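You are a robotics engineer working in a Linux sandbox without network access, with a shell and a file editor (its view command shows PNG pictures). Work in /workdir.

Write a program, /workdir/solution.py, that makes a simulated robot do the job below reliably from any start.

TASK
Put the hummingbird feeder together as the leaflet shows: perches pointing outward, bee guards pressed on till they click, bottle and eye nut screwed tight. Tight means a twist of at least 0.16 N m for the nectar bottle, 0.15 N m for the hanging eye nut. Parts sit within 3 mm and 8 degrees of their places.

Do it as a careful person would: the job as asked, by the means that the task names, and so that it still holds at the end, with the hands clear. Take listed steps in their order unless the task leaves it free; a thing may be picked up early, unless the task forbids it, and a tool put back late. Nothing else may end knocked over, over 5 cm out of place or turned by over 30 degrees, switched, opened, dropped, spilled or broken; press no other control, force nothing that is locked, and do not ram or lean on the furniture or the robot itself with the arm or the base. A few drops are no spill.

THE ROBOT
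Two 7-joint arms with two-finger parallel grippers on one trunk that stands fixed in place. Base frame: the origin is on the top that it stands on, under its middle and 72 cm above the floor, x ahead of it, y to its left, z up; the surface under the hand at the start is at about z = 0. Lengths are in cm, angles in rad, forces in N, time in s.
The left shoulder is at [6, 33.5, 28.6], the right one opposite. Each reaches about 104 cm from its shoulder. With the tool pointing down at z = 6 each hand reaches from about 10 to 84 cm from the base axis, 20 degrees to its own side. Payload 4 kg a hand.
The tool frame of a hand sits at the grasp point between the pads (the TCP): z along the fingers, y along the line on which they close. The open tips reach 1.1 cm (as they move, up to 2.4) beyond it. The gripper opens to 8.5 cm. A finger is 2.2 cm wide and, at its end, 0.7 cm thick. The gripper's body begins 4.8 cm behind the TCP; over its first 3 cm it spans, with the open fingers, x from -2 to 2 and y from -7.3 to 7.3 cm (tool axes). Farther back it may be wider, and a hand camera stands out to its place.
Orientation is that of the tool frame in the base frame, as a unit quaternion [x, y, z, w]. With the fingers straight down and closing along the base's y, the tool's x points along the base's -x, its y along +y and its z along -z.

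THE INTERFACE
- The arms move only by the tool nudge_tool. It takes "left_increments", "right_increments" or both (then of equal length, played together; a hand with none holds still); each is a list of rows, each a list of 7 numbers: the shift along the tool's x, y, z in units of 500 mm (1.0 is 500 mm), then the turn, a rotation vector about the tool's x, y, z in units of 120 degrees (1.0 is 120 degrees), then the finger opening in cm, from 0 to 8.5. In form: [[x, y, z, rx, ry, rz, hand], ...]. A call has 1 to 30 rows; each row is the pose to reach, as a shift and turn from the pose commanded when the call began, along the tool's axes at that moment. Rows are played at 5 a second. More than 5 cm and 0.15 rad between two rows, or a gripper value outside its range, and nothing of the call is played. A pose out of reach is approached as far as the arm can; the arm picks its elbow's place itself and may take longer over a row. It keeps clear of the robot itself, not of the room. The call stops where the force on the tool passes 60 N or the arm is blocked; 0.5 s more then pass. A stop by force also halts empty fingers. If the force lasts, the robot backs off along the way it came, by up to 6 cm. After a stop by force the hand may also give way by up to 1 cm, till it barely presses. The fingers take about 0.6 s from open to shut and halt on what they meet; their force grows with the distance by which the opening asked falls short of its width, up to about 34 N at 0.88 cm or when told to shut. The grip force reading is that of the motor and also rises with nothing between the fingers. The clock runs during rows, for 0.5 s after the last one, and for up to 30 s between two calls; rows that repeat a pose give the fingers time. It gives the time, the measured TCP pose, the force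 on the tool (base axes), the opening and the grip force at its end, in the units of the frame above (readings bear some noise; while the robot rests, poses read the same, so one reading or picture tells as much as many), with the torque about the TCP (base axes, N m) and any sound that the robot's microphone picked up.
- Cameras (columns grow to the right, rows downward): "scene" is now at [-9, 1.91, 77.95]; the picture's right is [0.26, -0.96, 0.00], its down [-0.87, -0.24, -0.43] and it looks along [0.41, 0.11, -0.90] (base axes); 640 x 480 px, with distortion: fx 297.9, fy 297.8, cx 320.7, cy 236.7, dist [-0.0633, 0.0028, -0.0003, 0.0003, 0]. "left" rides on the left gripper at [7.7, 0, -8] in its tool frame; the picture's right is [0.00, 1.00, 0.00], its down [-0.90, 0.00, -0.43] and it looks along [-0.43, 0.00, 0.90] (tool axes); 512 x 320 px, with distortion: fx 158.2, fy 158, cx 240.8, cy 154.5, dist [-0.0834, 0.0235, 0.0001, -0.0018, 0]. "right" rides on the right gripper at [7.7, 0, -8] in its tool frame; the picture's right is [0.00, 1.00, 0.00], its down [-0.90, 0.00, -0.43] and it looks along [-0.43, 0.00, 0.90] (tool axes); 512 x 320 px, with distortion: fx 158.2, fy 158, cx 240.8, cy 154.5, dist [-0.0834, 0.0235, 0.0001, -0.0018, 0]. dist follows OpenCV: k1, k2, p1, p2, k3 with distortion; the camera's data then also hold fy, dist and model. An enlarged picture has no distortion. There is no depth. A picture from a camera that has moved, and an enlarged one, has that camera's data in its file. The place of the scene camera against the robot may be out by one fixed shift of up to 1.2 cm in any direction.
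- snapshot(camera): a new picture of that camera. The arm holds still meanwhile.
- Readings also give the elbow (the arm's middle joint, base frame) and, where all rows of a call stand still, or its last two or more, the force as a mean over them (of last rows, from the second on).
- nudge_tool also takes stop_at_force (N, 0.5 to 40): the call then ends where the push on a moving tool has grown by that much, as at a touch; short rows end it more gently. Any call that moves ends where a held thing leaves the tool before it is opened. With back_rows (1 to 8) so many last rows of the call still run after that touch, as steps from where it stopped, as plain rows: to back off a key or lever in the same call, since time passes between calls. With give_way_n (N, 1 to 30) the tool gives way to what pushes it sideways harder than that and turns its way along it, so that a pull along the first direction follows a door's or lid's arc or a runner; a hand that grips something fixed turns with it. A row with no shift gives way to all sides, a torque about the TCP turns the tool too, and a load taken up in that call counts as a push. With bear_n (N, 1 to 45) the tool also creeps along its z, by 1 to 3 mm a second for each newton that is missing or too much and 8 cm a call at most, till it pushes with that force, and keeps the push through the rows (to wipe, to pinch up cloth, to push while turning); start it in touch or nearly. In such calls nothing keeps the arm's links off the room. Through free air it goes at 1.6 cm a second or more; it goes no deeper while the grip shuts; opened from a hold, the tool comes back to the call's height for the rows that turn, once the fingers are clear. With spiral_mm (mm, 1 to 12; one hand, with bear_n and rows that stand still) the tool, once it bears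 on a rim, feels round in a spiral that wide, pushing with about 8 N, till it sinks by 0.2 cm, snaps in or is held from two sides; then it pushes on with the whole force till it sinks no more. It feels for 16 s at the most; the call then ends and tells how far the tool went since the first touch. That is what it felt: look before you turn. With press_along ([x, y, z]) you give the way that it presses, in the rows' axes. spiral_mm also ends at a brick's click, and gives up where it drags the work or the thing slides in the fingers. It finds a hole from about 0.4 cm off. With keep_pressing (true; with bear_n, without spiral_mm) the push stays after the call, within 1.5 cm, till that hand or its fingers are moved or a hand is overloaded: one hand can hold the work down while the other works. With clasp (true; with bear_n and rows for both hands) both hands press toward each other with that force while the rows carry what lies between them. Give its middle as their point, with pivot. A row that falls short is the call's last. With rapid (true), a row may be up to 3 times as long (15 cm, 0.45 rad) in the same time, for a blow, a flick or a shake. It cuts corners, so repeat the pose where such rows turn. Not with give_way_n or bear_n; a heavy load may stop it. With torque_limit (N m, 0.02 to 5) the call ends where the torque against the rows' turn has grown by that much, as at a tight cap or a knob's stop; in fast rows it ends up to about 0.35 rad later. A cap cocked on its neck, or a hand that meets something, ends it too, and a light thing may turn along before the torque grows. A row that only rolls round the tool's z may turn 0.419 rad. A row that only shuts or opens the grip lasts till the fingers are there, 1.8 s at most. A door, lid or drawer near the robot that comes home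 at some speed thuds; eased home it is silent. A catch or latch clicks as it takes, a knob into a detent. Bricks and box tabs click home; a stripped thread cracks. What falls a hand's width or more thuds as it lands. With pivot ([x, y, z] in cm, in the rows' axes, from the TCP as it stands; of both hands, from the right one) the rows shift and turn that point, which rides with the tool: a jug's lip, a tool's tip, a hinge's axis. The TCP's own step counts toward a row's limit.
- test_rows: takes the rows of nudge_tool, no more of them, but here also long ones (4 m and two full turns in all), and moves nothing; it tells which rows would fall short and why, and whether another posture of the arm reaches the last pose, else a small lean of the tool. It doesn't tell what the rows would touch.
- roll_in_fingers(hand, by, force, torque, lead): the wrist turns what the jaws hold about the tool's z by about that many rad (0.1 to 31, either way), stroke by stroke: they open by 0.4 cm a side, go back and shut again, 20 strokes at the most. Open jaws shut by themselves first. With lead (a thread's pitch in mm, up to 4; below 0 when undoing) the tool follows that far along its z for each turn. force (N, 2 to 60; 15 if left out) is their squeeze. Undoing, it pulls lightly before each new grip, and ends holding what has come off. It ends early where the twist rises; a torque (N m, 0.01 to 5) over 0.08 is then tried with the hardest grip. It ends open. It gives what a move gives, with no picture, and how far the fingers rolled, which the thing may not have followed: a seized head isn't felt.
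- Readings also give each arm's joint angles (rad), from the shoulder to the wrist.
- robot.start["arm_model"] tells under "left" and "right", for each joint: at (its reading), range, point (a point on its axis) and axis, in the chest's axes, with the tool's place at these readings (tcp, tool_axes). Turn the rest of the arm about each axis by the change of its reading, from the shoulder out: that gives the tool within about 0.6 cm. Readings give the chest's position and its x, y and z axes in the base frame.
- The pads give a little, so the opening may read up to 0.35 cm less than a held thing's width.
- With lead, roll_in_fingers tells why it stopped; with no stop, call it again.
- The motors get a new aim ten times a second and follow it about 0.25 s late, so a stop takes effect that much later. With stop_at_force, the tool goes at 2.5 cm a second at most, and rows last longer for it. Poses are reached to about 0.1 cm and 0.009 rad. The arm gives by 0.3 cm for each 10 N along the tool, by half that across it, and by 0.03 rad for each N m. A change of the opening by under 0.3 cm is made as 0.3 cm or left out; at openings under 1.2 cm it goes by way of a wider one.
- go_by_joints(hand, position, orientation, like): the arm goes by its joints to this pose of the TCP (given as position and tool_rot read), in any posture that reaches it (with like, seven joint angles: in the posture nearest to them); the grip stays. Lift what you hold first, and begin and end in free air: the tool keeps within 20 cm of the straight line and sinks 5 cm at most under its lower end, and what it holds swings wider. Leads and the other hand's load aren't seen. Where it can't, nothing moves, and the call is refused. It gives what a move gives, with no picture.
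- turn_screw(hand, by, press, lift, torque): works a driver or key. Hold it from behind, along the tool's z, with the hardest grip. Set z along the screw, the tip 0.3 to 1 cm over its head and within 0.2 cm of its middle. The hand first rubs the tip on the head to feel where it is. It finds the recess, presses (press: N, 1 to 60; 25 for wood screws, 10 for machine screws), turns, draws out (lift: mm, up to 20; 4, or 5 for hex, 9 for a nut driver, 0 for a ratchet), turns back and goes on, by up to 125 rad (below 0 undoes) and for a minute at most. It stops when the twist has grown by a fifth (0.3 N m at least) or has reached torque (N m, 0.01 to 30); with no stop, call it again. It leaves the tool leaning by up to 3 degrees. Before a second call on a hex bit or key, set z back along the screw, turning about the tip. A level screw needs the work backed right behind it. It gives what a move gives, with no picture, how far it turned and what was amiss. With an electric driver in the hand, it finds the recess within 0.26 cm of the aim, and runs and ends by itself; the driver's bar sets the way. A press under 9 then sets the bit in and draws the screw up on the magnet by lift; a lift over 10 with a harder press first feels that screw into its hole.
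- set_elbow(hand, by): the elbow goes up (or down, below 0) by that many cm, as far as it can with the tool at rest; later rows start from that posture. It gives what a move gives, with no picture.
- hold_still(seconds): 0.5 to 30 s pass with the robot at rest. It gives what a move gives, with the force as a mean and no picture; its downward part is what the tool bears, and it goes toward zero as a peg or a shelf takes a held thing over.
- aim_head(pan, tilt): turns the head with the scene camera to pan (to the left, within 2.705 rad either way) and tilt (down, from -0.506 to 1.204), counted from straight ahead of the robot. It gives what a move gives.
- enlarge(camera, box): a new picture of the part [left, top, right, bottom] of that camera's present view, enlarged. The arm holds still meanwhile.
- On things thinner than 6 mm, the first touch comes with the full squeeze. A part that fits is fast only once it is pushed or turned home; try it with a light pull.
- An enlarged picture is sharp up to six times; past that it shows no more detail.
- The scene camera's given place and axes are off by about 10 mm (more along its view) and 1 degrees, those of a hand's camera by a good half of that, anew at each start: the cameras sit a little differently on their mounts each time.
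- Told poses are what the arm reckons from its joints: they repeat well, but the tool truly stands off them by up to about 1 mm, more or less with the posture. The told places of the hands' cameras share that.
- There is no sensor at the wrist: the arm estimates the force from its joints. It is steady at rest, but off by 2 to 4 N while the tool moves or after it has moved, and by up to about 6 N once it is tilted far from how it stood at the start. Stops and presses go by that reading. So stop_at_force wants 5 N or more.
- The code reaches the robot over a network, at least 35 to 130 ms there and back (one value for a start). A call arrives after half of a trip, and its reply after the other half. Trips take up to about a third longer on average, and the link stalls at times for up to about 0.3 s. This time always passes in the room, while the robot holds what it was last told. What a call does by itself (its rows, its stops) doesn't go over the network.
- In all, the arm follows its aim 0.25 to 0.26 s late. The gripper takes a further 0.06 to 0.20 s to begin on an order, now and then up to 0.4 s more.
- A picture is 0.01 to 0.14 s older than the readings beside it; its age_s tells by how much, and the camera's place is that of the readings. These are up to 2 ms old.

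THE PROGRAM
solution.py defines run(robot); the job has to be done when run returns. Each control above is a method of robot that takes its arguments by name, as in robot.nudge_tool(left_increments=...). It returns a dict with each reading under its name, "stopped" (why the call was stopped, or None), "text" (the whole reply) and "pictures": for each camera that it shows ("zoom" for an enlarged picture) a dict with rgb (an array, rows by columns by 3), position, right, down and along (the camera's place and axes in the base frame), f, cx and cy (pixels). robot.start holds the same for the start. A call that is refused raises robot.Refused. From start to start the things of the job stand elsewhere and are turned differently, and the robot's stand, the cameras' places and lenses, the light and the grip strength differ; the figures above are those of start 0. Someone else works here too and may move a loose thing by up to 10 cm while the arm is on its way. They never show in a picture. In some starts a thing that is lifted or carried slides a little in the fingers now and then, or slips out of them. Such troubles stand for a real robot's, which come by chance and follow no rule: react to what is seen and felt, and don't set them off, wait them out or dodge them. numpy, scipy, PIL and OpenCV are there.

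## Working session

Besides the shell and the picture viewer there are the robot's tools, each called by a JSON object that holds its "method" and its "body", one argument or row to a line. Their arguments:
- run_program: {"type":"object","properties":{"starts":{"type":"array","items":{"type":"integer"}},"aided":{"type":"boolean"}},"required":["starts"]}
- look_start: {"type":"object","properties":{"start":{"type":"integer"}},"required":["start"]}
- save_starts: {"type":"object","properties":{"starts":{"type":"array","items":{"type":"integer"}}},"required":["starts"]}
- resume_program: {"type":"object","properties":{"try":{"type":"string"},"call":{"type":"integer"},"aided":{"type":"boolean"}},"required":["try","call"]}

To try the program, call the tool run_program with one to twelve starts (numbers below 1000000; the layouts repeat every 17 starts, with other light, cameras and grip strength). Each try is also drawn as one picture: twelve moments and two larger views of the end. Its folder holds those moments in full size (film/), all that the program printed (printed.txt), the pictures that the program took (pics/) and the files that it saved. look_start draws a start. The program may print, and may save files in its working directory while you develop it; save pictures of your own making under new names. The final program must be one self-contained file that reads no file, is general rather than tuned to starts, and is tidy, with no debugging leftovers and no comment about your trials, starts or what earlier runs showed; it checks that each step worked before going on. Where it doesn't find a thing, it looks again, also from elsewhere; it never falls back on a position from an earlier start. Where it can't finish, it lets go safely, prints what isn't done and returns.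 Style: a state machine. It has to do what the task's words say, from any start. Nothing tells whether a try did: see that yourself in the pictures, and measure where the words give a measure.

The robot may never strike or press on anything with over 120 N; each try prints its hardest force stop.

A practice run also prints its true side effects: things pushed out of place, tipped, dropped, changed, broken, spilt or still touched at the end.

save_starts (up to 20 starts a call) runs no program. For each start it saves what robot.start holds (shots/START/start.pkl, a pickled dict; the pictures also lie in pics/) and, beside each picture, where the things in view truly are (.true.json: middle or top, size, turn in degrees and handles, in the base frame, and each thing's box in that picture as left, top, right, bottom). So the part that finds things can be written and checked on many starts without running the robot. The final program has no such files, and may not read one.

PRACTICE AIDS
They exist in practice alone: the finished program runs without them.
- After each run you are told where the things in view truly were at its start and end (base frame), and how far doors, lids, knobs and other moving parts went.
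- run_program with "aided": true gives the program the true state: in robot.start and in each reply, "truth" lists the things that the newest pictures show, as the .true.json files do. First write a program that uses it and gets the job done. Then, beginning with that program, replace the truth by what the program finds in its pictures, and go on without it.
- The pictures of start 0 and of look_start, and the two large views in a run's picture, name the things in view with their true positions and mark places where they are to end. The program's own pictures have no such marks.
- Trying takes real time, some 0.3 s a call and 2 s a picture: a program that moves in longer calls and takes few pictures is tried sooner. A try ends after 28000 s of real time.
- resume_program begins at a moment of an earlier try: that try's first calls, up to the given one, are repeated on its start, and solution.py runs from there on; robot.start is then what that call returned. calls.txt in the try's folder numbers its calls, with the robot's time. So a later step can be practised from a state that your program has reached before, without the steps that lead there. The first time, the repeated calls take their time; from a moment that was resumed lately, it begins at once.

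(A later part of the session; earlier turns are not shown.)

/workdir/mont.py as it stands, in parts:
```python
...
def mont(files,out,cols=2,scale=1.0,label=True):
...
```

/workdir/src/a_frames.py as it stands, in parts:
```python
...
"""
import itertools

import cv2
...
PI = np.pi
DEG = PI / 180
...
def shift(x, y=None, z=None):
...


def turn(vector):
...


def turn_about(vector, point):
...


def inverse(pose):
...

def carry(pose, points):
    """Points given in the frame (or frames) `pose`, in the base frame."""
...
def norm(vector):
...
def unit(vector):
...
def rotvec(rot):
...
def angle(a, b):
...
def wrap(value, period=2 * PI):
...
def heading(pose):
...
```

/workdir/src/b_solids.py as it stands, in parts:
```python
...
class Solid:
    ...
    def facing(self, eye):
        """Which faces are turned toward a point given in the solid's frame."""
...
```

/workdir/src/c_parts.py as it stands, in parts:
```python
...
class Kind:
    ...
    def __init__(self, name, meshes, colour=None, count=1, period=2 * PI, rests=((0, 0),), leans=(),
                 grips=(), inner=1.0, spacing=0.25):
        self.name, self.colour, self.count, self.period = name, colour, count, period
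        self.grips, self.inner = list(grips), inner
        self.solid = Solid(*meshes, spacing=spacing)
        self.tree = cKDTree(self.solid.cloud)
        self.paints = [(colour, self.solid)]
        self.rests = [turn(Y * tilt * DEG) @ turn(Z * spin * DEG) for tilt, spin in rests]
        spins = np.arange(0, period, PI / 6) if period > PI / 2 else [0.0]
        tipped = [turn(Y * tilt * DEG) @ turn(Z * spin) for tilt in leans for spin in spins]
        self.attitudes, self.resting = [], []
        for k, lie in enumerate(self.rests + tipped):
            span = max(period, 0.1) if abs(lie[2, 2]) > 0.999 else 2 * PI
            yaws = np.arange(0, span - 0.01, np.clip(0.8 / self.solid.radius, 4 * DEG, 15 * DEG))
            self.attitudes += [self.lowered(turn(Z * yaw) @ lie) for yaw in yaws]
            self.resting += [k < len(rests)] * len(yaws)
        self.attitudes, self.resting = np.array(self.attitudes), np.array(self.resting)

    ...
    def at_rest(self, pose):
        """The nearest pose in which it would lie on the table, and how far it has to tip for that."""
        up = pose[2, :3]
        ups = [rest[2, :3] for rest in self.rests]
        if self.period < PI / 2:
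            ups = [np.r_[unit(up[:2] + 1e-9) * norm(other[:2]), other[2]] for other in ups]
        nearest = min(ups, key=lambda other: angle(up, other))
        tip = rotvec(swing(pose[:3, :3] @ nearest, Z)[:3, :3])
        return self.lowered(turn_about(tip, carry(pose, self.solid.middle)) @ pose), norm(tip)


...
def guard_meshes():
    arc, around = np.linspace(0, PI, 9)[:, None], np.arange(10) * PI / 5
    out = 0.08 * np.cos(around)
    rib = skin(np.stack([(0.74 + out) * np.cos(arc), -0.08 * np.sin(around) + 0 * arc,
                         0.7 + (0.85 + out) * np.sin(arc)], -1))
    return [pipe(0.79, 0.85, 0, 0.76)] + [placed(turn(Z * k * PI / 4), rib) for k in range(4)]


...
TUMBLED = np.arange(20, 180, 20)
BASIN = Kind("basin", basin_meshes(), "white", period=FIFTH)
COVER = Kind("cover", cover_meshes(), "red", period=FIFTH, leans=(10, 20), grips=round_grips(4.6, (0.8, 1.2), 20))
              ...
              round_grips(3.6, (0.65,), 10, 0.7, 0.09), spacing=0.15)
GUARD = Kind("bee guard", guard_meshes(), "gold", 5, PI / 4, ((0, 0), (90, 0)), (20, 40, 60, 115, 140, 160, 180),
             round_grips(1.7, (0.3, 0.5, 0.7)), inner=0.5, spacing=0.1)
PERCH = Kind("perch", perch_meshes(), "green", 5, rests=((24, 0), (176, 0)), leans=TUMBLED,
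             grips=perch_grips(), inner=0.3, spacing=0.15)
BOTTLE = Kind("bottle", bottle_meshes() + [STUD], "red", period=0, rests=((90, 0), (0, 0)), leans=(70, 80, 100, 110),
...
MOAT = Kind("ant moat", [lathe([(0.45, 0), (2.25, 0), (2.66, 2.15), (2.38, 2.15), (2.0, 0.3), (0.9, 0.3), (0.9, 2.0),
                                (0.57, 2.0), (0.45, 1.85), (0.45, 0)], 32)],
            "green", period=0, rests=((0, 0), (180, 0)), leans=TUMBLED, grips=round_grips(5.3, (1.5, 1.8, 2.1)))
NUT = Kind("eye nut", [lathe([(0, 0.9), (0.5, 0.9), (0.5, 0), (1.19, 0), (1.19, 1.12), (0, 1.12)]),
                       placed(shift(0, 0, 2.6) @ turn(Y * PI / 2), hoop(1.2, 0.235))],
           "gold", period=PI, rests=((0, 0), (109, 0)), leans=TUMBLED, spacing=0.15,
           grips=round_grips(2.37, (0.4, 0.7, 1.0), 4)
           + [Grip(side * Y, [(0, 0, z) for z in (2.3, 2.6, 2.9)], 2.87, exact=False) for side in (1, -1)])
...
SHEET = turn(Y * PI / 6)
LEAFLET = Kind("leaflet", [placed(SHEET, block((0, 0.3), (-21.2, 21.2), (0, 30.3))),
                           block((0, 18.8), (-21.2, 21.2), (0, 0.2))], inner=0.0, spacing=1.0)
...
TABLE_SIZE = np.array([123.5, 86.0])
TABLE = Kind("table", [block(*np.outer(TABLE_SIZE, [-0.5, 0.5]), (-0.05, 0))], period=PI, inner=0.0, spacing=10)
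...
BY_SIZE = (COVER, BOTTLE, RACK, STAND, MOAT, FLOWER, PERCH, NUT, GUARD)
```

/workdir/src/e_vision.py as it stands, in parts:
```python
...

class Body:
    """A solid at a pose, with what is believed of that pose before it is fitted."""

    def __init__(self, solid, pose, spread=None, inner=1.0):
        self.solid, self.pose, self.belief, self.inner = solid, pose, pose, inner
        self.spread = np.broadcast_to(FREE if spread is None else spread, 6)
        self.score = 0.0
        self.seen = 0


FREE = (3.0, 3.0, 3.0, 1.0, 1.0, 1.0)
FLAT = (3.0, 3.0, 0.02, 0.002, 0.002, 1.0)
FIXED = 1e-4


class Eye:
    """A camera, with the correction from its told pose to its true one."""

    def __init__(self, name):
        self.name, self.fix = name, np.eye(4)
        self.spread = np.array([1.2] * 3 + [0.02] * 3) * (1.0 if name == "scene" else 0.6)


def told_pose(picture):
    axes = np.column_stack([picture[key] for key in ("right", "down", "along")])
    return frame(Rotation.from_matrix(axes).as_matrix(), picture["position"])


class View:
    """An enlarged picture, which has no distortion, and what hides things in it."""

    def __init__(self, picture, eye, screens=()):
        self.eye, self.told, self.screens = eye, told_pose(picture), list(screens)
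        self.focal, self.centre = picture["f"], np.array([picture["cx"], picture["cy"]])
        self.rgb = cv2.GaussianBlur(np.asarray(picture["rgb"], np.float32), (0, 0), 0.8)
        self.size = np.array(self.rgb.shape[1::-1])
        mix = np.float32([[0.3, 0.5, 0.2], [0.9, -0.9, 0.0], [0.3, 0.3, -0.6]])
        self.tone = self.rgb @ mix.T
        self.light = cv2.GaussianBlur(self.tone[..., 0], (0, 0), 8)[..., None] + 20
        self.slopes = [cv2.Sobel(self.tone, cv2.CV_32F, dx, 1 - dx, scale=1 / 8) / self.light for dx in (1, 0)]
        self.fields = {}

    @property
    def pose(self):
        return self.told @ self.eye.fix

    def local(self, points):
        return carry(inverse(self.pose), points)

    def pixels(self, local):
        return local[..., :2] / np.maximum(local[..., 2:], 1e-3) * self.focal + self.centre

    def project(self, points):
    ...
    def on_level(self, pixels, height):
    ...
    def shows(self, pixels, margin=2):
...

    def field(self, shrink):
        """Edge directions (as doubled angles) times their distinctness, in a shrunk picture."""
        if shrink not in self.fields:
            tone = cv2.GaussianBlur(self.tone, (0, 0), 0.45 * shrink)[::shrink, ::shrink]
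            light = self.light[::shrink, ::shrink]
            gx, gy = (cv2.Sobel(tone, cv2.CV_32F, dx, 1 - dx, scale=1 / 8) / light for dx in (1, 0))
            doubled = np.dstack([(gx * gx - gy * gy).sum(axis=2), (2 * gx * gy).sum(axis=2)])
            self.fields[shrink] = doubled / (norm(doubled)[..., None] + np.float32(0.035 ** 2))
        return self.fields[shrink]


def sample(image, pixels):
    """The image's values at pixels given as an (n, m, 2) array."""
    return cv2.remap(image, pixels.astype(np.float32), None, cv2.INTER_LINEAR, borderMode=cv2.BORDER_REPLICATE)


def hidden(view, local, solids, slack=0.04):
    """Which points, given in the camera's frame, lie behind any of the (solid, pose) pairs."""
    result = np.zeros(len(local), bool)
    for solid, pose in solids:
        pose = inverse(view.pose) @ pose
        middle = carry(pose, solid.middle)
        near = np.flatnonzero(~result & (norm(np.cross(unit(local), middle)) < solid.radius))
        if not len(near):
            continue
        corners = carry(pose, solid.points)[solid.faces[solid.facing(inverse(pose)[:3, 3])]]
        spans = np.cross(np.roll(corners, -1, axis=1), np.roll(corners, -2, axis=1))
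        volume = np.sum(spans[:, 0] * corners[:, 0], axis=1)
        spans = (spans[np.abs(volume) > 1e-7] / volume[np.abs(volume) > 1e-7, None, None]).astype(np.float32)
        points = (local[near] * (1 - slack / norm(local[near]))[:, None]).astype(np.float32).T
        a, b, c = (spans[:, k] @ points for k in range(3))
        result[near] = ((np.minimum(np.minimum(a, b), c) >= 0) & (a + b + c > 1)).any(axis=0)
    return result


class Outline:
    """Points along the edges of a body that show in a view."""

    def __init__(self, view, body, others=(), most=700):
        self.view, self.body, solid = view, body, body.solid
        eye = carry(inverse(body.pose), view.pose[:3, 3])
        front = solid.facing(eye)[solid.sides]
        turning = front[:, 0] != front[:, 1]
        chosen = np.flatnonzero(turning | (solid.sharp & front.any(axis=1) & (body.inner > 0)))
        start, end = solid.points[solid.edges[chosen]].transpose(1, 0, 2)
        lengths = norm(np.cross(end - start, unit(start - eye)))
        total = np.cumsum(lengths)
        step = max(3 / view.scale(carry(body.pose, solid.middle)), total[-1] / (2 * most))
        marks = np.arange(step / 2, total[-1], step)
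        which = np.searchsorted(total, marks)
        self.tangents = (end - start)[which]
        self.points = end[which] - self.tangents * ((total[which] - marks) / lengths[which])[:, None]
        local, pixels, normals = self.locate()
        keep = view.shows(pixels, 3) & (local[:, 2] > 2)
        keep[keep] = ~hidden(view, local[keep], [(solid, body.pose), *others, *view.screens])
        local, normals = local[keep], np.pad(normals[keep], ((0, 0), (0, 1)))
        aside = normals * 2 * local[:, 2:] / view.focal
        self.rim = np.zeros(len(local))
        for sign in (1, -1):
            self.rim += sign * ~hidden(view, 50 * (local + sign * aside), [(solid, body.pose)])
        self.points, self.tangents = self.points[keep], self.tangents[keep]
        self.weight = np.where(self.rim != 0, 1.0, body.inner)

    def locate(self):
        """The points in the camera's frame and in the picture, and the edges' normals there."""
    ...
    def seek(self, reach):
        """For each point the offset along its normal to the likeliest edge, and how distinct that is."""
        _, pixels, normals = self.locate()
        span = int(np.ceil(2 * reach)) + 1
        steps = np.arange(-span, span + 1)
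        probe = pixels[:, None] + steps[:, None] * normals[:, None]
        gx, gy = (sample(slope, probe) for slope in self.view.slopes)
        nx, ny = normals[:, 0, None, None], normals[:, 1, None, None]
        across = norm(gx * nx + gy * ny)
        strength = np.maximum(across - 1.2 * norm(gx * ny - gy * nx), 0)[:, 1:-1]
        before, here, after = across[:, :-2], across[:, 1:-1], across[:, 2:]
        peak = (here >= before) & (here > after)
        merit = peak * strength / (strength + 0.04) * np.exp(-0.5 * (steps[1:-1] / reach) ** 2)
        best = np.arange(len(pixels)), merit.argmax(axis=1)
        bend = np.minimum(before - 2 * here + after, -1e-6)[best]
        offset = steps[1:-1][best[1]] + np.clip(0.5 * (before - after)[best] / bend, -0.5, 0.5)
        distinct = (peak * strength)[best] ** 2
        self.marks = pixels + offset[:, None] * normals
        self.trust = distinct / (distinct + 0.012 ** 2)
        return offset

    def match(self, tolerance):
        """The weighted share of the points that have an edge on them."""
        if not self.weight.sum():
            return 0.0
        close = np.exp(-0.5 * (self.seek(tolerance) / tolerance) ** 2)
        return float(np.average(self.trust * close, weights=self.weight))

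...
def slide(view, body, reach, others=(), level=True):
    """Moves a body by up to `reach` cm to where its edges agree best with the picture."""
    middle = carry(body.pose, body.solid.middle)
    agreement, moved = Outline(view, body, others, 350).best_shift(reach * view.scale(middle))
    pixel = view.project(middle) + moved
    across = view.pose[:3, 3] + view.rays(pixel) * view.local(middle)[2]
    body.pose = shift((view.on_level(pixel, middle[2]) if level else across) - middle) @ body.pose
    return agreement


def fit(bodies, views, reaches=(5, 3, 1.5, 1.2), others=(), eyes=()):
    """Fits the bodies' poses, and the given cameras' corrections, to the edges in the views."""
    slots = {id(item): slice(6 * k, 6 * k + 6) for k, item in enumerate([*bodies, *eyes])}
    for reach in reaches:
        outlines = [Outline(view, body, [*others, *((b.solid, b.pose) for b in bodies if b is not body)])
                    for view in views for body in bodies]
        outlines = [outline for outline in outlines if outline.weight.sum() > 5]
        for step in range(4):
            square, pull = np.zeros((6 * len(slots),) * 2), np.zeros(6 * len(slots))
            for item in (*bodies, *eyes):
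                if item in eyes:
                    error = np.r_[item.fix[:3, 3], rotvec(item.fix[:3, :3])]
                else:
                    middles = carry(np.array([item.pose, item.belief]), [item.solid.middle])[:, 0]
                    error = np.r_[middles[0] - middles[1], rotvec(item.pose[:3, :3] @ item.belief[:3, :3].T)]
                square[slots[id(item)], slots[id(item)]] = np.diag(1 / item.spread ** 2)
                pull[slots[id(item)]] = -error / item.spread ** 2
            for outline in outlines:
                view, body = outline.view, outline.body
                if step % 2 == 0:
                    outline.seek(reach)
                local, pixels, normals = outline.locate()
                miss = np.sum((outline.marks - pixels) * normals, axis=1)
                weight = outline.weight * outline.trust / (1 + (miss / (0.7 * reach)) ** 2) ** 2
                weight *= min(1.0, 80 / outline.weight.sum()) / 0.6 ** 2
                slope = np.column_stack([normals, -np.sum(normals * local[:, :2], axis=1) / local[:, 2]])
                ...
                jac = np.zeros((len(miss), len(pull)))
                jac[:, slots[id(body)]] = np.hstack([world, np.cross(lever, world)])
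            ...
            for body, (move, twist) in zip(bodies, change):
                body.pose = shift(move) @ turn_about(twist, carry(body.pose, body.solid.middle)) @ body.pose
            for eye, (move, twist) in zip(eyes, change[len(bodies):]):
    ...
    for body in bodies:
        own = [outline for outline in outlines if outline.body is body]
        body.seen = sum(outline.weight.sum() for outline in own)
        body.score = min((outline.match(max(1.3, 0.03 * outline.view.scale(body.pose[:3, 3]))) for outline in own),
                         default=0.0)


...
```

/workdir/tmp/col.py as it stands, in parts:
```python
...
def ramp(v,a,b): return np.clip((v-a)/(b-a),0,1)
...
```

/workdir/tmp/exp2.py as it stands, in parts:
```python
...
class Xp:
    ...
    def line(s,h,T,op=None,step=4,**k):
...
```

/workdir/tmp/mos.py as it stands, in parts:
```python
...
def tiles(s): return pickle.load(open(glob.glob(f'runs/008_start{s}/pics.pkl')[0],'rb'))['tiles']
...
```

```bash
cd /workdir; python - <<'E'
s=open('src/c_parts.py').read()
s=s.replace("-0.08 * np.sin(around) + 0 * arc","0.08 * np.sin(around) + 0 * arc")
s=s.replace("rests=((24, 0), (176, 0)), leans=TUMBLED,\n             grips","rests=((24, 0), (177, 0), (88, 108), (88, -108)), leans=TUMBLED,\n             grips")
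s=s.replace("((0, 0), (90, 0)), (20, 40, 60, 115, 140, 160, 180)","((0, 0), (90, 0), (117, 0)), (20, 40, 60, 140, 160, 180)")
s=s.replace('''        ups = [rest[2, :3] for rest in self.rests]
        if self.period < PI / 2:
''','''        ups = [(rest @ twin)[2, :3] for rest in self.rests for twin in self.twins]
        if self.period < PI / 2:
''')
s=s.replace('''        self.rests = [turn''','''        self.twins = [turn(Z * a) for a in np.arange(0, 2 * PI - 0.01, period or PI / 6)]
        self.rests = [turn''')
open('src/c_parts.py','w').write(s)

s=open('src/e_vision.py').read()
a=s.index('class Body:'); b=s.index('class Eye:')
s=s[:a]+'''FREE = (3.0, 3.0, 3.0, 1.0, 1.0, 1.0)
LOOSE = (1.0, 1.0, 0.3, 0.3, 0.3, 1.0)
LEVEL = (1.0, 1.0, 0.1, 0.003, 0.003, 1.0)
FLAT = (1.0, 1.0, 0.02, 0.002, 0.002, 1.0)


class Thing:
    """A thing of some kind at a pose that is known to within `doubt` cm."""

    def __init__(self, kind, pose, doubt=0.1):
        self.kind, self.solid, self.pose, self.doubt = kind, kind.solid, pose, doubt
        self.score = self.seen = 0.0
        self.expect(FLAT)

    def expect(self, spread, axes=np.eye(3)):
        """Ties the next fit to the present pose, with a spread along and about the given axes."""
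        rot = np.kron(np.eye(2), axes)
        self.belief, self.firmness = self.pose, rot @ np.diag(1 / np.square(spread)) @ rot.T
        return self

    @property
    def middle(self):
        return carry(self.pose, self.solid.middle)

    @property
    def cloud(self):
        return carry(self.pose, self.solid.cloud)

    def distance(self, points, limit=np.inf):
        """How far the points are from its surface, up to a limit."""
        return np.minimum(self.kind.tree.query(carry(inverse(self.pose), points), distance_upper_bound=limit)[0], limit)


'''+s[b:]
a=s.index('class View:'); b=s.index('    @property\n    def pose')
s=s[:a]+'''def ramp(value, start, end):
    return np.clip((value - start) / (end - start), 0, 1)


def hues(rgb):
    """Redness, yellowness and lightness, all on a logarithmic scale."""
    red, green, blue = np.moveaxis(np.log(rgb + 8), -1, 0)
    return red - green, green - blue, (red + green + blue) / 3


class View:
    """An enlarged picture, which has no distortion, and the parts of the robot that hide things in it."""

    def __init__(self, picture, eye, screens=(), balls=None):
        self.eye, self.told, self.screens = eye, told_pose(picture), list(screens)
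        self.focal, self.centre = picture["f"], np.array([picture["cx"], picture["cy"]])
        self.rgb = cv2.GaussianBlur(np.asarray(picture["rgb"], np.float32), (0, 0), 0.8)
        self.size, self.made = np.array(self.rgb.shape[1::-1]), {}
        red, yellow, light = hues(self.rgb[::4, ::4])
        grey = (np.abs(red) < 0.2) & (np.abs(yellow - 0.08) < 0.25) & (light > 3.9)
        self.cast = (np.median(red[grey]), np.median(yellow[grey])) if grey.sum() > 300 else (0.0, 0.1)
        self.depth = np.full(self.rgb.shape[:2], np.inf, np.float32)
        if balls is not None:
            local = self.local(balls[:, :3])
            for k in np.argsort(-local[:, 2]):
                if local[k, 2] > balls[k, 3] + 1:
                    ring = np.cross(unit(local[k]), [(np.cos(a), np.sin(a), 0) for a in np.arange(12) * PI / 6])
                    corners = np.clip(self.pixels(local[k] + unit(ring) * balls[k, 3]), -9999, 9999)
                    cv2.fillConvexPoly(self.depth, corners.astype(np.int32), float(local[k, 2]))

    def around(self, point, radius, fineness=np.inf):
        """The part of the picture about a point, with at most `fineness` pixels per cm."""
        scale, middle = self.scale(point), self.project(point)
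        low = np.clip(middle - 1.3 * radius * scale, 0, self.size - 24).astype(int)
        high = np.clip(middle + 1.3 * radius * scale, low + 24, self.size).astype(int)
        ratio = min(1.0, max(fineness / scale, 16 / (high - low).min()))
        part, window = copy.copy(self), np.s_[low[1]:high[1], low[0]:high[0]]
        part.rgb = cv2.resize(self.rgb[window], None, fx=ratio, fy=ratio, interpolation=cv2.INTER_AREA)
        part.size, part.made = np.array(part.rgb.shape[1::-1]), {}
        part.depth = cv2.resize(self.depth[window], tuple(part.size), interpolation=cv2.INTER_NEAREST)
        part.focal, part.centre = self.focal * ratio, (self.centre - low + 0.5) * ratio - 0.5
        return part

'''+s[b:]
a=s.index('    def field(self'); b=s.index('def sample(')
s=s[:a]+'''    def open_to(self, points):
        """Which points lie in the picture, with no arm in front of them."""
        local = self.local(points)
        pixels = self.pixels(local)
        cells = np.clip(pixels, 0, self.size - 1).astype(int)
        return self.shows(pixels, 3) & (local[..., 2] > 2) & (local[..., 2] < self.depth[cells[..., 1], cells[..., 0]])

    def slopes(self, shrink=1):
        """The relative slopes of three tones along the columns and the rows of the shrunk picture."""
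        if shrink not in self.made:
            tone = self.rgb @ np.float32([[0.3, 0.5, 0.2], [0.9, -0.9, 0.0], [0.3, 0.3, -0.6]]).T
            if shrink > 1:
                tone = cv2.GaussianBlur(tone, (0, 0), 0.45 * shrink)[::shrink, ::shrink]
            light = cv2.GaussianBlur(tone[..., 0], (0, 0), max(8 / shrink, 3))[..., None] + 20
            self.made[shrink] = [cv2.Sobel(tone, cv2.CV_32F, dx, 1 - dx, scale=1 / 8) / light for dx in (1, 0)]
        return self.made[shrink]

    def field(self, shrink):
        """Edge directions (as doubled angles) times their distinctness, in the shrunk picture."""
        gx, gy = self.slopes(shrink)
        doubled = np.dstack([(gx * gx - gy * gy).sum(axis=2), (2 * gx * gy).sum(axis=2)])
        return doubled / (norm(doubled)[..., None] + np.float32(0.035 ** 2))

    def stain(self, colour):
        """How surely each pixel has a colour."""
        if colour not in self.made:
            red, yellow, light = hues(self.rgb)
            red, yellow = red - self.cast[0], yellow - self.cast[1]
            if colour == "red":
                stain = ramp(red, 0.07, 0.18) * ramp(yellow - 0.2 * red, 0.15, 0.05)
            elif colour == "green":
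                stain = ramp(red, -0.1, -0.3) * ramp(yellow, 0.0, 0.12)
            elif colour == "gold":
                stain = ramp(yellow - red, 0.15, 0.4) * ramp(yellow, 0.35, 0.55) * ramp(red, -0.12, -0.02)
            elif colour == "wood":
                stain = ramp(yellow, 0.1, 0.2) * ramp(red, 0.0, 0.06) * ramp(yellow - 0.3 * red, 0.0, 0.1)
            else:
                size = int(np.clip(2.4 * self.scale(self.on_level(self.size / 2, 0)), 5, 250))
                lift = cv2.morphologyEx(light, cv2.MORPH_TOPHAT, np.ones((size, size), np.uint8))
                stain = ramp(lift, 0.1, 0.22) * ramp(np.hypot(red, yellow), 0.3, 0.2)
            self.made[colour] = (stain * ramp(light, 2.7, 3.0)).astype(np.float32)
        return self.made[colour]

    def silhouette(self, solids, rim=0):
        """The pixels that the (solid, pose) pairs cover, widened by `rim` pixels."""
        mask = np.zeros(self.size[::-1], np.uint8)
        for solid, pose in solids:
            local = self.local(carry(pose, solid.points))
            faces = solid.faces[solid.facing(carry(inverse(pose), self.pose[:3, 3]))]
            corners = np.clip(self.pixels(local), -2e4, 2e4)[faces[(local[faces, 2] > 0.5).all(axis=1)]]
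            near = ((corners.max(axis=1) > 0) & (corners.min(axis=1) < self.size)).all(axis=1)
            for triangle in np.rint(corners[near] * 16).astype(np.int32):
                cv2.fillConvexPoly(mask, triangle, 1, shift=4)
        return cv2.dilate(mask, np.ones((2 * int(rim) + 1,) * 2, np.uint8)) > 0


'''+s[b:]
s=s.replace('''    """Points along the edges of a body that show in a view."""

    def __init__(self, view, body, others=(), most=700):
        self.view, self.body, solid = view, body, body.solid
''','''    """Points along the edges of a thing that show in a view."""

    def __init__(self, view, body, others=(), most=500):
        self.view, self.body, solid, inner = view, body, body.solid, body.kind.inner
''').replace('body.inner','inner')
s=s.replace("step = max(3 / view.scale(carry(body.pose, solid.middle)), total[-1] / (2 * most))","step = max(2.5 / view.scale(body.middle), total[-1] / (2 * most))")
s=s.replace('''        local, pixels, normals = self.locate()
        keep = view.shows(pixels, 3) & (local[:, 2] > 2)
        keep[keep] = ~hidden(view, local[keep], [(solid, body.pose), *others, *view.screens])
''','''        local, _, normals = self.locate()
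        keep = ~hidden(view, local, [(solid, body.pose)])
        whole = keep.sum()
        keep &= view.open_to(carry(body.pose, self.points))
        keep[keep] = ~hidden(view, local[keep], [*shapes(others), *view.screens])
        self.share = keep.sum() / max(whole, 1)
''')
s=s.replace("for slope in self.view.slopes)","for slope in self.view.slopes())")
s=s.replace('''def hidden(''','''def shapes(things):
    return [(thing.solid, thing.pose) for thing in things]


def hidden(''')
s=s.replace('''    middle = carry(body.pose, body.solid.middle)
    agreement''','''    middle = body.middle
    agreement''')
s=s.replace("[*others, *((b.solid, b.pose) for b in bodies if b is not body)])","[other for other in (*others, *bodies) if other is not body])")
s=s.replace('''                    error = np.r_[item.fix[:3, 3], rotvec(item.fix[:3, :3])]
                else:
                    middles = carry(np.array([item.pose, item.belief]), [item.solid.middle])[:, 0]
                    error = np.r_[middles[0] - middles[1], rotvec(item.pose[:3, :3] @ item.belief[:3, :3].T)]
                square[slots[id(item)], slots[id(item)]] = np.diag(1 / item.spread ** 2)
                pull[slots[id(item)]] = -error / item.spread ** 2
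''','''                    error = np.r_[item.fix[:3, 3], rotvec(item.fix[:3, :3])]
                else:
                    error = np.r_[item.middle - carry(item.belief, item.solid.middle),
                                  rotvec(item.pose[:3, :3] @ item.belief[:3, :3].T)]
                square[slots[id(item)], slots[id(item)]] = item.firmness
                pull[slots[id(item)]] = -item.firmness @ error
''')
s=s.replace("turn_about(twist, carry(body.pose, body.solid.middle))","turn_about(twist, body.middle)")
s=s.replace('''        body.seen = sum(outline.weight.sum() for outline in own)
        body.score = min((outline.match(max(1.3, 0.03 * outline.view.scale(body.pose[:3, 3]))) for outline in own),
                         default=0.0)
''','''        body.seen = max((outline.share for outline in own), default=0.0)
        body.score = min((outline.match() for outline in own if outline.share > 0.4 * body.seen), default=0.0)
''')
s=s.replace('''    def match(self, tolerance):''','''    def match(self):''').replace('''        close = np.exp(''','''        tolerance = max(1.1, 0.035 * self.view.scale(self.body.middle))
        close = np.exp(''')
s=s.replace('''        self.spread = np.array([1.2] * 3 + [0.02] * 3) * (1.0 if name == "scene" else 0.6)
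''','''        self.spread = np.array([0.7] * 3 + [0.012] * 3)
        self.firmness = np.diag(1 / self.spread ** 2)
''').replace('''    def __init__(self, name):
        self.name, self.fix = name, np.eye(4)''','''    def __init__(self):
        self.fix = np.eye(4)''')
s=s.replace('bodies','things').replace('body','thing')
open('src/e_vision.py','w').write(s)
s=open('src/a_frames.py').read().replace('import itertools\n','import copy\nimport itertools\n'); open('src/a_frames.py','w').write(s)
E
cat > src/f_finding.py <<'E'

# ---------------------------------------------------------------- finding things

def stitch(tiles, size=(1920, 1440)):
    """One picture made of enlarged parts of the same view, the middle one in the middle of the list."""
    def lens(picture):
        return np.array([[picture["f"], 0, picture["cx"]], [0, picture["f"], picture["cy"]], [0, 0, 1]])

    whole = dict(tiles[len(tiles) // 2], cx=size[0] / 2, cy=size[1] / 2, rgb=np.zeros((*size[::-1], 3), np.uint8))
    for tile in tiles:
        mapping = lens(whole) @ told_pose(whole)[:3, :3].T @ told_pose(tile)[:3, :3] @ np.linalg.inv(lens(tile))
        part = cv2.warpPerspective(np.ascontiguousarray(tile["rgb"]), mapping, size, borderMode=cv2.BORDER_REPLICATE)
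        filled = cv2.warpPerspective(np.ones(tile["rgb"].shape[:2], np.uint8), mapping, size) > 0
        shared = filled & whole["rgb"].any(axis=2)
        gain = np.median((whole["rgb"][shared] + 1.0) / (part[shared] + 1.0)) if shared.sum() > 500 else 1.0
        whole["rgb"][filled] = np.clip(part[filled] * gain, 1, 255)
    return whole


def polygon(corners, step):
    """Points along a closed line, and its directions there."""
    corners = np.asarray(corners, float)
    sides = np.roll(corners, -1, axis=0) - corners
    counts = np.ceil(norm(sides) / step).astype(int)
    points = [corner + np.outer((np.arange(n) + 0.5) / n, side) for corner, side, n in zip(corners, sides, counts)]
    return np.vstack(points), np.repeat(unit(sides), counts, axis=0)


def circle(radius, height, count=40):
    return [(radius * np.cos(a), radius * np.sin(a), height) for a in np.arange(count) * 2 * PI / count]


def grid(middle, reach, step):
    """Points on the table about a middle."""
    steps = np.arange(-reach, reach + step / 2, step)
    return np.array([(middle[0] + x, middle[1] + y, 0.0) for x in steps for y in steps])


def vote(view, line, spots, yaws, shrink, apart=5.0, count=4):
    """The poses on the table at which a line of edges agrees best with the picture."""
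    field = np.pad(view.field(shrink) * np.isinf(view.depth[::shrink, ::shrink, None]), ((1, 1), (1, 1), (0, 0)))
    scores = np.zeros((len(yaws), len(spots)))
    offsets = (spots @ view.pose[:3, :3]).astype(np.float32)
    for row, yaw in zip(scores, yaws):
        points = view.local(carry(turn(Z * yaw), line[0])).astype(np.float32)
        for point, way in zip(points, carry(turn(Z * yaw), line[1]) @ view.pose[:3, :3]):
            local = offsets + point
            cells = np.clip(view.pixels(local) / shrink + 1.5, 0, np.array(field.shape[1::-1]) - 1).astype(int)
            nx, ny = local[:, 1] * way[2] - local[:, 2] * way[1], local[:, 2] * way[0] - local[:, 0] * way[2]
            fx, fy = field[cells[:, 1], cells[:, 0]].T
            row += (fx * (nx * nx - ny * ny) + fy * 2 * nx * ny) / (nx * nx + ny * ny + 1e-9)
    poses = []
    while len(poses) < count and scores.max() > 0:
        yaw, spot = np.unravel_index(scores.argmax(), scores.shape)
        poses.append(shift(spots[spot]) @ turn(Z * yaws[yaw]))
        scores[:, norm(spots - spots[spot]) < apart] = 0
    return poses


def reaches_for(view, thing, doubt):
    """Search widths in pixels for a fit that starts up to `doubt` cm off."""
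    scale = view.scale(thing.middle)
    return np.geomspace(max(doubt * scale, 2.0), max(0.03 * scale, 1.2), 4 if doubt * scale > 4 else 3)


def best_spin(view, thing, others, reach=0.4):
    """Turns a thing about its own z axis, and slides it, to where its edges agree best."""
    start, tried = thing.pose, []
    count = int(np.clip(thing.kind.period * thing.solid.radius / 0.35, 5, 16))
    for spin in wrap(np.arange(count) * thing.kind.period / count, thing.kind.period):
        thing.pose = start @ turn(Z * spin)
        tried.append((slide(view, thing, reach, others), thing.pose))
    thing.pose = max(tried, key=lambda pair: pair[0])[1]


def find_table(view):
    corners = np.array([(-1, -1, 0), (1, -1, 0), (1, 1, 0), (-1, 1, 0)]) * np.r_[TABLE_SIZE / 2, 0]
    spots = grid((25, 0), 60, 2.5)
    spots = spots[(norm(spots) < 62) & (spots[:, 0] > -10)]
    tables = [Thing(TABLE, pose, 3.0) for pose in vote(view, polygon(corners, 7), spots, np.arange(0, PI, 2 * DEG), 12)]
    coarse = view.around(view.on_level(view.size / 2, 0), 999, 3)
    for table in tables:
        fit([table.expect((3, 3, 0.02, 0.001, 0.001, 0.1))], [coarse], (6, 4, 3))
    return max(tables, key=lambda table: table.score * table.seen, default=None)


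def on_table(table, points, margin=0.0):
    return (np.abs(carry(inverse(table.pose), points)[..., :2]) < TABLE_SIZE / 2 - margin).all(axis=-1)


def find_leaflet(view, table):
    sheet = carry(SHEET, [(0, -21.2, 0), (0, 21.2, 0), (0, 21.2, 30.3), (0, -21.2, 30.3)])
    spots = grid(table.middle, 76, 1.5)
    spots = spots[on_table(table, spots, 8)]
    coarse = view.around(table.middle, 999, 4)
    found = []
    for back in heading(table.pose) + np.array([PI / 2, -PI / 2]):
        for pose in vote(view, polygon(sheet, 4), spots, back + np.arange(-45, 46, 3) * DEG, 9, count=3):
            found.append(Thing(LEAFLET, pose, 3.0))
            fit([found[-1].expect((3, 3, 0.02, 0.001, 0.001, 0.2))], [coarse], (6, 4, 2))
    printed = np.maximum(coarse.stain("red"), coarse.stain("green"))
    found = [thing for thing in found if printed[coarse.silhouette(shapes([thing]))].sum() > 100]
    return max(found, key=lambda thing: thing.score * thing.seen, default=None)


def find_basin(view, spots, others=(), covered=False):
    """The basin, standing at one of the spots on the table."""
    rim = polygon(circle(7.2, 2.35) if covered else circle(6.82, 2.0), 2)
    scale = view.scale(spots.mean(axis=0))
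    found = []
    for pose in vote(view, rim, spots, [0.0], int(np.clip(0.5 * scale, 2, 14))):
        basin = Thing(BASIN, pose)
        near = view.around(basin.middle, 12, 14)
        riders = [Thing(COVER, pose @ shift(0, 0, 2))] * covered
        best_spin(near, basin, [*others, *riders], 0.8)
        fit([basin.expect(FLAT)], [near], reaches_for(near, basin, 0.3), [*others, *riders])
        found.append(basin)
    return max(found, key=lambda thing: thing.score * min(thing.seen, 0.5), default=None)


def unexplained(view, colour, things):
    """The stain of a colour that none of the things accounts for, and the pixels that tell nothing."""
    rim = 1 + 0.2 * view.scale(view.on_level(view.size / 2, 0))
    painted = [(solid, thing.pose) for thing in things for paint, solid in thing.kind.paints if paint == colour]
    robot = np.isfinite(view.depth) | view.silhouette(view.screens, rim)
    taken = view.silhouette(painted, rim) | (robot & (colour == "white"))
    return view.stain(colour) * ~taken, taken | robot | view.silhouette(shapes(things))


def shadows(view, kind, spot, reach, others):
    """Poses about a spot whose silhouettes cover most of the unexplained stain, the likeliest first."""
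    size = kind.solid.radius
    near = view.around(spot, size + reach + 1, min(14 / size, 0.9 / np.median(kind.tree.query(kind.solid.cloud, 2)[0][:, 1])))
    stain, blank = unexplained(view.around(spot, size + reach + 1), kind.colour, others)
    stain, blank = (cv2.resize(np.float32(image), tuple(near.size), interpolation=cv2.INTER_AREA) for image in (stain, blank))
    worth = np.where(blank > 0.5, stain, 2 * stain - 1 + 0.4 * (kind is MOAT))
    half, span = int(1.25 * size * near.scale(spot)) + 2, int(reach * near.scale(spot)) + 1
    corner = np.rint(near.project(spot)).astype(int) - half - span
    cells = np.stack(np.meshgrid(*[np.arange(2 * (half + span) + 1)] * 2), -1) + corner
    worth = cv2.remap(worth, np.float32(cells), None, cv2.INTER_NEAREST, borderValue=-0.2)
    windows = np.lib.stride_tricks.sliding_window_view(worth, (2 * half + 1,) * 2).reshape((2 * span + 1) ** 2, -1)
    middles = carry(kind.attitudes, [kind.solid.middle])[:, 0]
    bases = near.on_level(near.project(spot), middles[:, 2:])
    stamps = np.zeros((len(middles), 2 * half + 1, 2 * half + 1), np.float32)
    for block_of in np.array_split(np.arange(len(middles)), len(middles) // 200 + 1):
        clouds = carry(kind.attitudes[block_of], kind.solid.cloud) + (bases - middles)[block_of, None]
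        marks = np.clip(np.rint(near.project(clouds) - near.project(spot)).astype(int) + half, 0, 2 * half)
        stamps[block_of[:, None], marks[..., 1], marks[..., 0]] = 1
    scores = stamps.reshape(len(stamps), -1) @ windows.T
    moves = np.column_stack(np.divmod(scores.argmax(axis=1), 2 * span + 1)[::-1]) - span
    places = near.on_level(corner + half + span + moves, middles[:, 2:])
    order = [k for k in np.argsort(-scores.max(axis=1)) if scores[k].max() > max(0.6 * scores.max(), 0.1 * stamps[k].sum())]
    return [(shift(places[k] - middles[k]) @ kind.attitudes[k], kind.resting[k]) for k in order]


def filled(view, thing, others):
    """How well a thing's silhouette and the stain of its colour agree."""
    near = view.around(thing.middle, thing.solid.radius + 1, 16)
    stain, blank = unexplained(near, thing.kind.colour, others)
    inside = near.silhouette([(thing.solid, thing.pose)])
    about = cv2.dilate(np.uint8(inside), np.ones((2 * int(0.5 * near.scale(thing.middle)) + 1,) * 2, np.uint8)) > 0
    telling = inside & (~blank | (stain > 0.5))
    return stain[inside].sum() / (telling.sum() + 0.5 * stain[about & ~inside].sum() + 4)


def rate(views, thing, others):
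    """How well a fitted thing explains the views, from 0 to 1."""
    showing = [view for view in views if view.open_to(thing.middle)]
    colour = min((filled(view, thing, others) for view in showing), default=0.0)
    return thing.score * min(1.0, colour / 0.75) * min(1.0, thing.seen / 0.4)


def neighbours(things, point, reach):
    return [thing for thing in things if norm(thing.middle - point) < reach + thing.solid.radius]


def recognise(views, kind, spot, reach, others, guesses=(), tries=4):
    """The thing of a kind that best explains the views about a spot; its score tells how well."""
    size = kind.solid.radius
    others = neighbours(others, spot, size + reach + 8)
    hints = shadows(views[-1], kind, spot, reach, others)
    views = [view.around(spot, size + reach + 1.5, 24 if size < 4 else 12) for view in views]
    chosen = []
    for pose, resting in sorted(hints[:1] + [hint for hint in hints if hint[1]][:2], key=lambda hint: -hint[1]) + hints:
        up, ahead = pose[2, :3], pose[:3, :3] @ (X if kind is PERCH else Z)
        if all(angle(up, other[2, :3]) + angle(ahead, other[:3, :3] @ (X if kind is PERCH else Z)) > 0.6 or resting > lies
               for other, lies in chosen):
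            chosen.append((pose, resting))
        if len(chosen) >= tries:
            break
    best = None
    for pose, resting in [(guess, False) for guess in guesses] + chosen:
        thing = Thing(kind, pose)
        if 0 < kind.period < PI / 2:
            best_spin(views[-1], thing, others, 0.3)
        if len(views) > 1 and not resting:
            raise_onto_support(views, thing, others)
        fit([thing.expect(FLAT if resting and size > 2.8 else LOOSE)], views, reaches_for(views[-1], thing, 0.25), others)
        thing = settled(views, thing, others)
        if best is None or thing.score > best.score:
            best = thing
    return best


def raise_onto_support(views, thing, others):
    """Moves a thing along the last view's line of sight to where the first view has it too."""
    toward, start, tried = views[-1].pose[:3, 3] - thing.middle, thing.pose, []
    for lift in np.arange(0, 3.6, 0.5):
        thing.pose = shift(toward * lift / toward[2]) @ start
        tried.append((filled(views[0], thing, others) - 0.01 * lift, thing.pose))
    thing.pose = max(tried, key=lambda pair: pair[0])[1]


def settled(views, thing, others):
    """The thing with its rating as score, laid flat on the table if that fits about as well."""
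    thing.score = 0.9 * rate(views, thing, others)
    pose, tip = thing.kind.at_rest(thing.pose)
    if tip < 0.35:
        flat, eye = Thing(thing.kind, pose), views[-1].pose[:3, 3]
        flat.pose = shift(eye + (thing.middle - eye) * (flat.middle - eye)[2] / (thing.middle - eye)[2] - flat.middle) @ pose
        give = 0.003 if abs(pose[2, 2]) > 0.99 else 0.04
        fit([flat.expect((1, 1, 0.05, give, give, 1))], views, reaches_for(views[-1], flat, 0.12)[-2:], others)
        flat.score = rate(views, flat, others)
        if flat.score > thing.score:
            return flat
    return thing


def discover(view, kind, things, table, tries=3):
    """New things of a kind in a view, and the spots of stain that stay unexplained."""
    small = view.around(view.on_level(view.size / 2, 0), 999, 8)
    stain, _ = unexplained(small, kind.colour, things)
    pixels = np.stack(np.meshgrid(*map(np.arange, small.size)), -1)
    ground = small.on_level(pixels, 0.8)
    stain = stain * on_table(table, ground, 1.0)
    size = kind.solid.radius
    blur = min(0.5 * size, 2.0) * small.scale(small.on_level(small.size / 2, 0))
    found, odd = [], []
    for _ in range(3 * kind.count + 3):
        density = cv2.GaussianBlur(stain, (0, 0), blur)
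        row, column = np.unravel_index(density.argmax(), density.shape)
        if density[row, column] < (0.09 if kind in (PERCH, NUT) else 0.2):
            break
        spot = ground[row, column]
        thing = recognise([view], kind, spot, 0.8 * size + 0.3, [*things, *found], tries=tries)
        if thing is not None and thing.score > GOOD:
            found.append(thing)
            stain = stain * ~small.silhouette(shapes([thing]), 1 + 0.2 * small.scale(spot))
            stain[norm(ground - spot) < 0.4] = 0
        else:
            odd.append((spot, thing))
            stain[norm(ground - spot) < max(size, 2.0)] = 0
    return found, odd


GOOD = 0.45
E
cat > dev.py <<'E'
"""Offline helpers."""
import glob,json,pickle,sys,time,cv2,numpy as np
from mont import mont
np.set_printoptions(precision=2,suppress=True,linewidth=170)
def source(*names): return ''.join(open(f).read() for f in sorted(glob.glob('/workdir/src/*.py')) if not names or f.split('/')[-1][0] in names)
def load(g,*names):
    open('/workdir/tmp/_sol.py','w').write(source(*names)); exec(compile(source(*names),'/workdir/tmp/_sol.py','exec'),g); draw.g=g
def pic(path):
    d=json.load(open(path[:-4]+'.json')); d['rgb']=cv2.imread(path)[:,:,::-1]; return d
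def draw(view,things,others=(),k=1,label=False):
    im=cv2.resize(view.rgb[:,:,::-1].clip(0,255).astype(np.uint8),None,fx=k,fy=k,interpolation=cv2.INTER_CUBIC if k>1 else cv2.INTER_AREA)
    for b in things:
        o=draw.g['Outline'](view,b,[c for c in (*others,*things) if c is not b],1200)
        if not len(o.points): continue
        _,px,_=o.locate()
        for p,r in zip(px,o.rim):
            x,y=np.rint((p+.5)*k-.5).astype(int); im[y:y+1+(k>1.5),x:x+1+(k>1.5)]=(255,0,255) if r else (255,120,0)
        if label: cv2.putText(im,f'{b.kind.name.split()[-1][:2]}{b.score*100:.0f}',tuple(((px.max(0))*k).astype(int).tolist()),0,.38,(255,0,0),1)
    return im
def truth(s):
    T=[]
    for f in glob.glob(f'/workdir/shots/{s%17}/pics/*.true.json'):
        for t in json.load(open(f))['things']:
            if not any(t['centre']==u['centre'] for u in T): T.append(t)
    return T
E
cat > tmp/s1.py <<'E'
import sys; sys.path.insert(0,'.')
from dev import *
load(globals(),'a','b','c','d','e','f')
out=[]
for s in map(int,sys.argv[1:]):
    t=time.time()
    T=pickle.load(open(f'runs/008_start{s}/pics.pkl','rb'))['tiles']
    v=View(stitch(T),Eye()); t1=time.time()
    table=find_table(v); t2=time.time(); leaf=find_leaflet(v,table); t3=time.time()
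    sp=grid(table.middle,76,.7); sp=sp[on_table(table,sp,6)]
    basin=find_basin(v,sp,[leaf]); t4=time.time()
    things=[leaf,basin]; odds=[]
    for k in BY_SIZE:
        f,odd=discover(v,k,things,table); things+=f; odds+=[(k.name,round(o.score,2)) for p,o in odd if o is not None and o.score>.2]
    print(s,np.diff([t,t1,t2,t3,t4,time.time()]).round(1),f'{table.score:.2f} {leaf.score:.2f} {basin.score:.2f}',{k.name.split()[-1]:[round(x.score*100) for x in things if x.kind is k] for k in BY_SIZE},odds)
    out.append(draw(v,things+[table],k=.5,label=True))
mont(out,'tmp/a.png',2)
E
python tmp/s1.py 17 24
```

```text
Traceback (most recent call last):
  File "/workdir/tmp/s1.py", line 14, in <module>
    f,odd=discover(v,k,things,table); things+=f; odds+=[(k.name,round(o.score,2)) for p,o in odd if o is not None and o.score>.2]
          ~~~~~~~~^^^^^^^^^^^^^^^^^^
  File "/workdir/tmp/_sol.py", line 1077, in discover
    thing = recognise([view], kind, spot, 0.8 * size + 0.3, [*things, *found], tries=tries)
  File "/workdir/tmp/_sol.py", line 1016, in recognise
    for pose, resting in sorted(hints[:1] + [hint for hint in hints if hint[1]][:2], key=lambda hint: -hint[1]) + hints:
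                         ~~~~~~^^^^^^^^^^^^^^^^^^^^^^^^^^^^^^^^^^^^^^^^^^^^^^^^^^^^^^^^^^^^^^^^^^^^^^^^^^^^^^^^
  File "/workdir/tmp/_sol.py", line 1016, in <lambda>
    for pose, resting in sorted(hints[:1] + [hint for hint in hints if hint[1]][:2], key=lambda hint: -hint[1]) + hints:
                                                                                                      ^^^^^^^^
TypeError: The numpy boolean negative, the `-` operator, is not supported, use the `~` operator or the logical_not function instead.
```

```bash
cd /workdir; sed -i 's/key=lambda hint: -hint\[1\]) + hints/key=lambda hint: not hint[1]) + hints/' src/f_finding.py; python tmp/s1.py 17 24
```

```text
17 [ 2.6  2.3  2.2  2.8 42.9] 0.74 0.91 0.75 {'cover': [77], 'bottle': [55], 'rack': [], 'stand': [76], 'moat': [72], 'flower': [67, 68, 69, 68, 64, 47], 'perch': [73, 55, 64], 'nut': [69], 'guard': [52, 49]} [('stand', 0.21), ('flower', np.float64(0.31)), ('flower', np.float64(0.29)), ('flower', np.float64(0.37)), ('flower', np.float64(0.24)), ('flower', np.float64(0.37)), ('flower', 0.39), ('flower', np.float64(0.3)), ('flower', np.float64(0.31)), ('perch', np.float64(0.38)), ('bee guard', np.float64(0.33)), ('bee guard', np.float64(0.41)), ('bee guard', np.float64(0.42))]
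24 [ 2.3  2.7  2.4  3.4 37.6] 0.63 0.84 0.63 {'cover': [68], 'bottle': [66], 'rack': [62], 'stand': [84], 'moat': [80], 'flower': [70, 63, 49, 57, 55, 48], 'perch': [75, 71, 70, 53, 58], 'nut': [], 'guard': [54, 56]} [('flower', np.float64(0.22)), ('flower', 0.26), ('flower', np.float64(0.36)), ('flower', np.float64(0.26)), ('flower', np.float64(0.25)), ('flower', np.float64(0.24)), ('flower', np.float64(0.3)), ('flower', np.float64(0.3)), ('flower', 0.25), ('eye nut', np.float64(0.23)), ('bee guard', np.float64(0.26)), ('bee guard', np.float64(0.4))]
```

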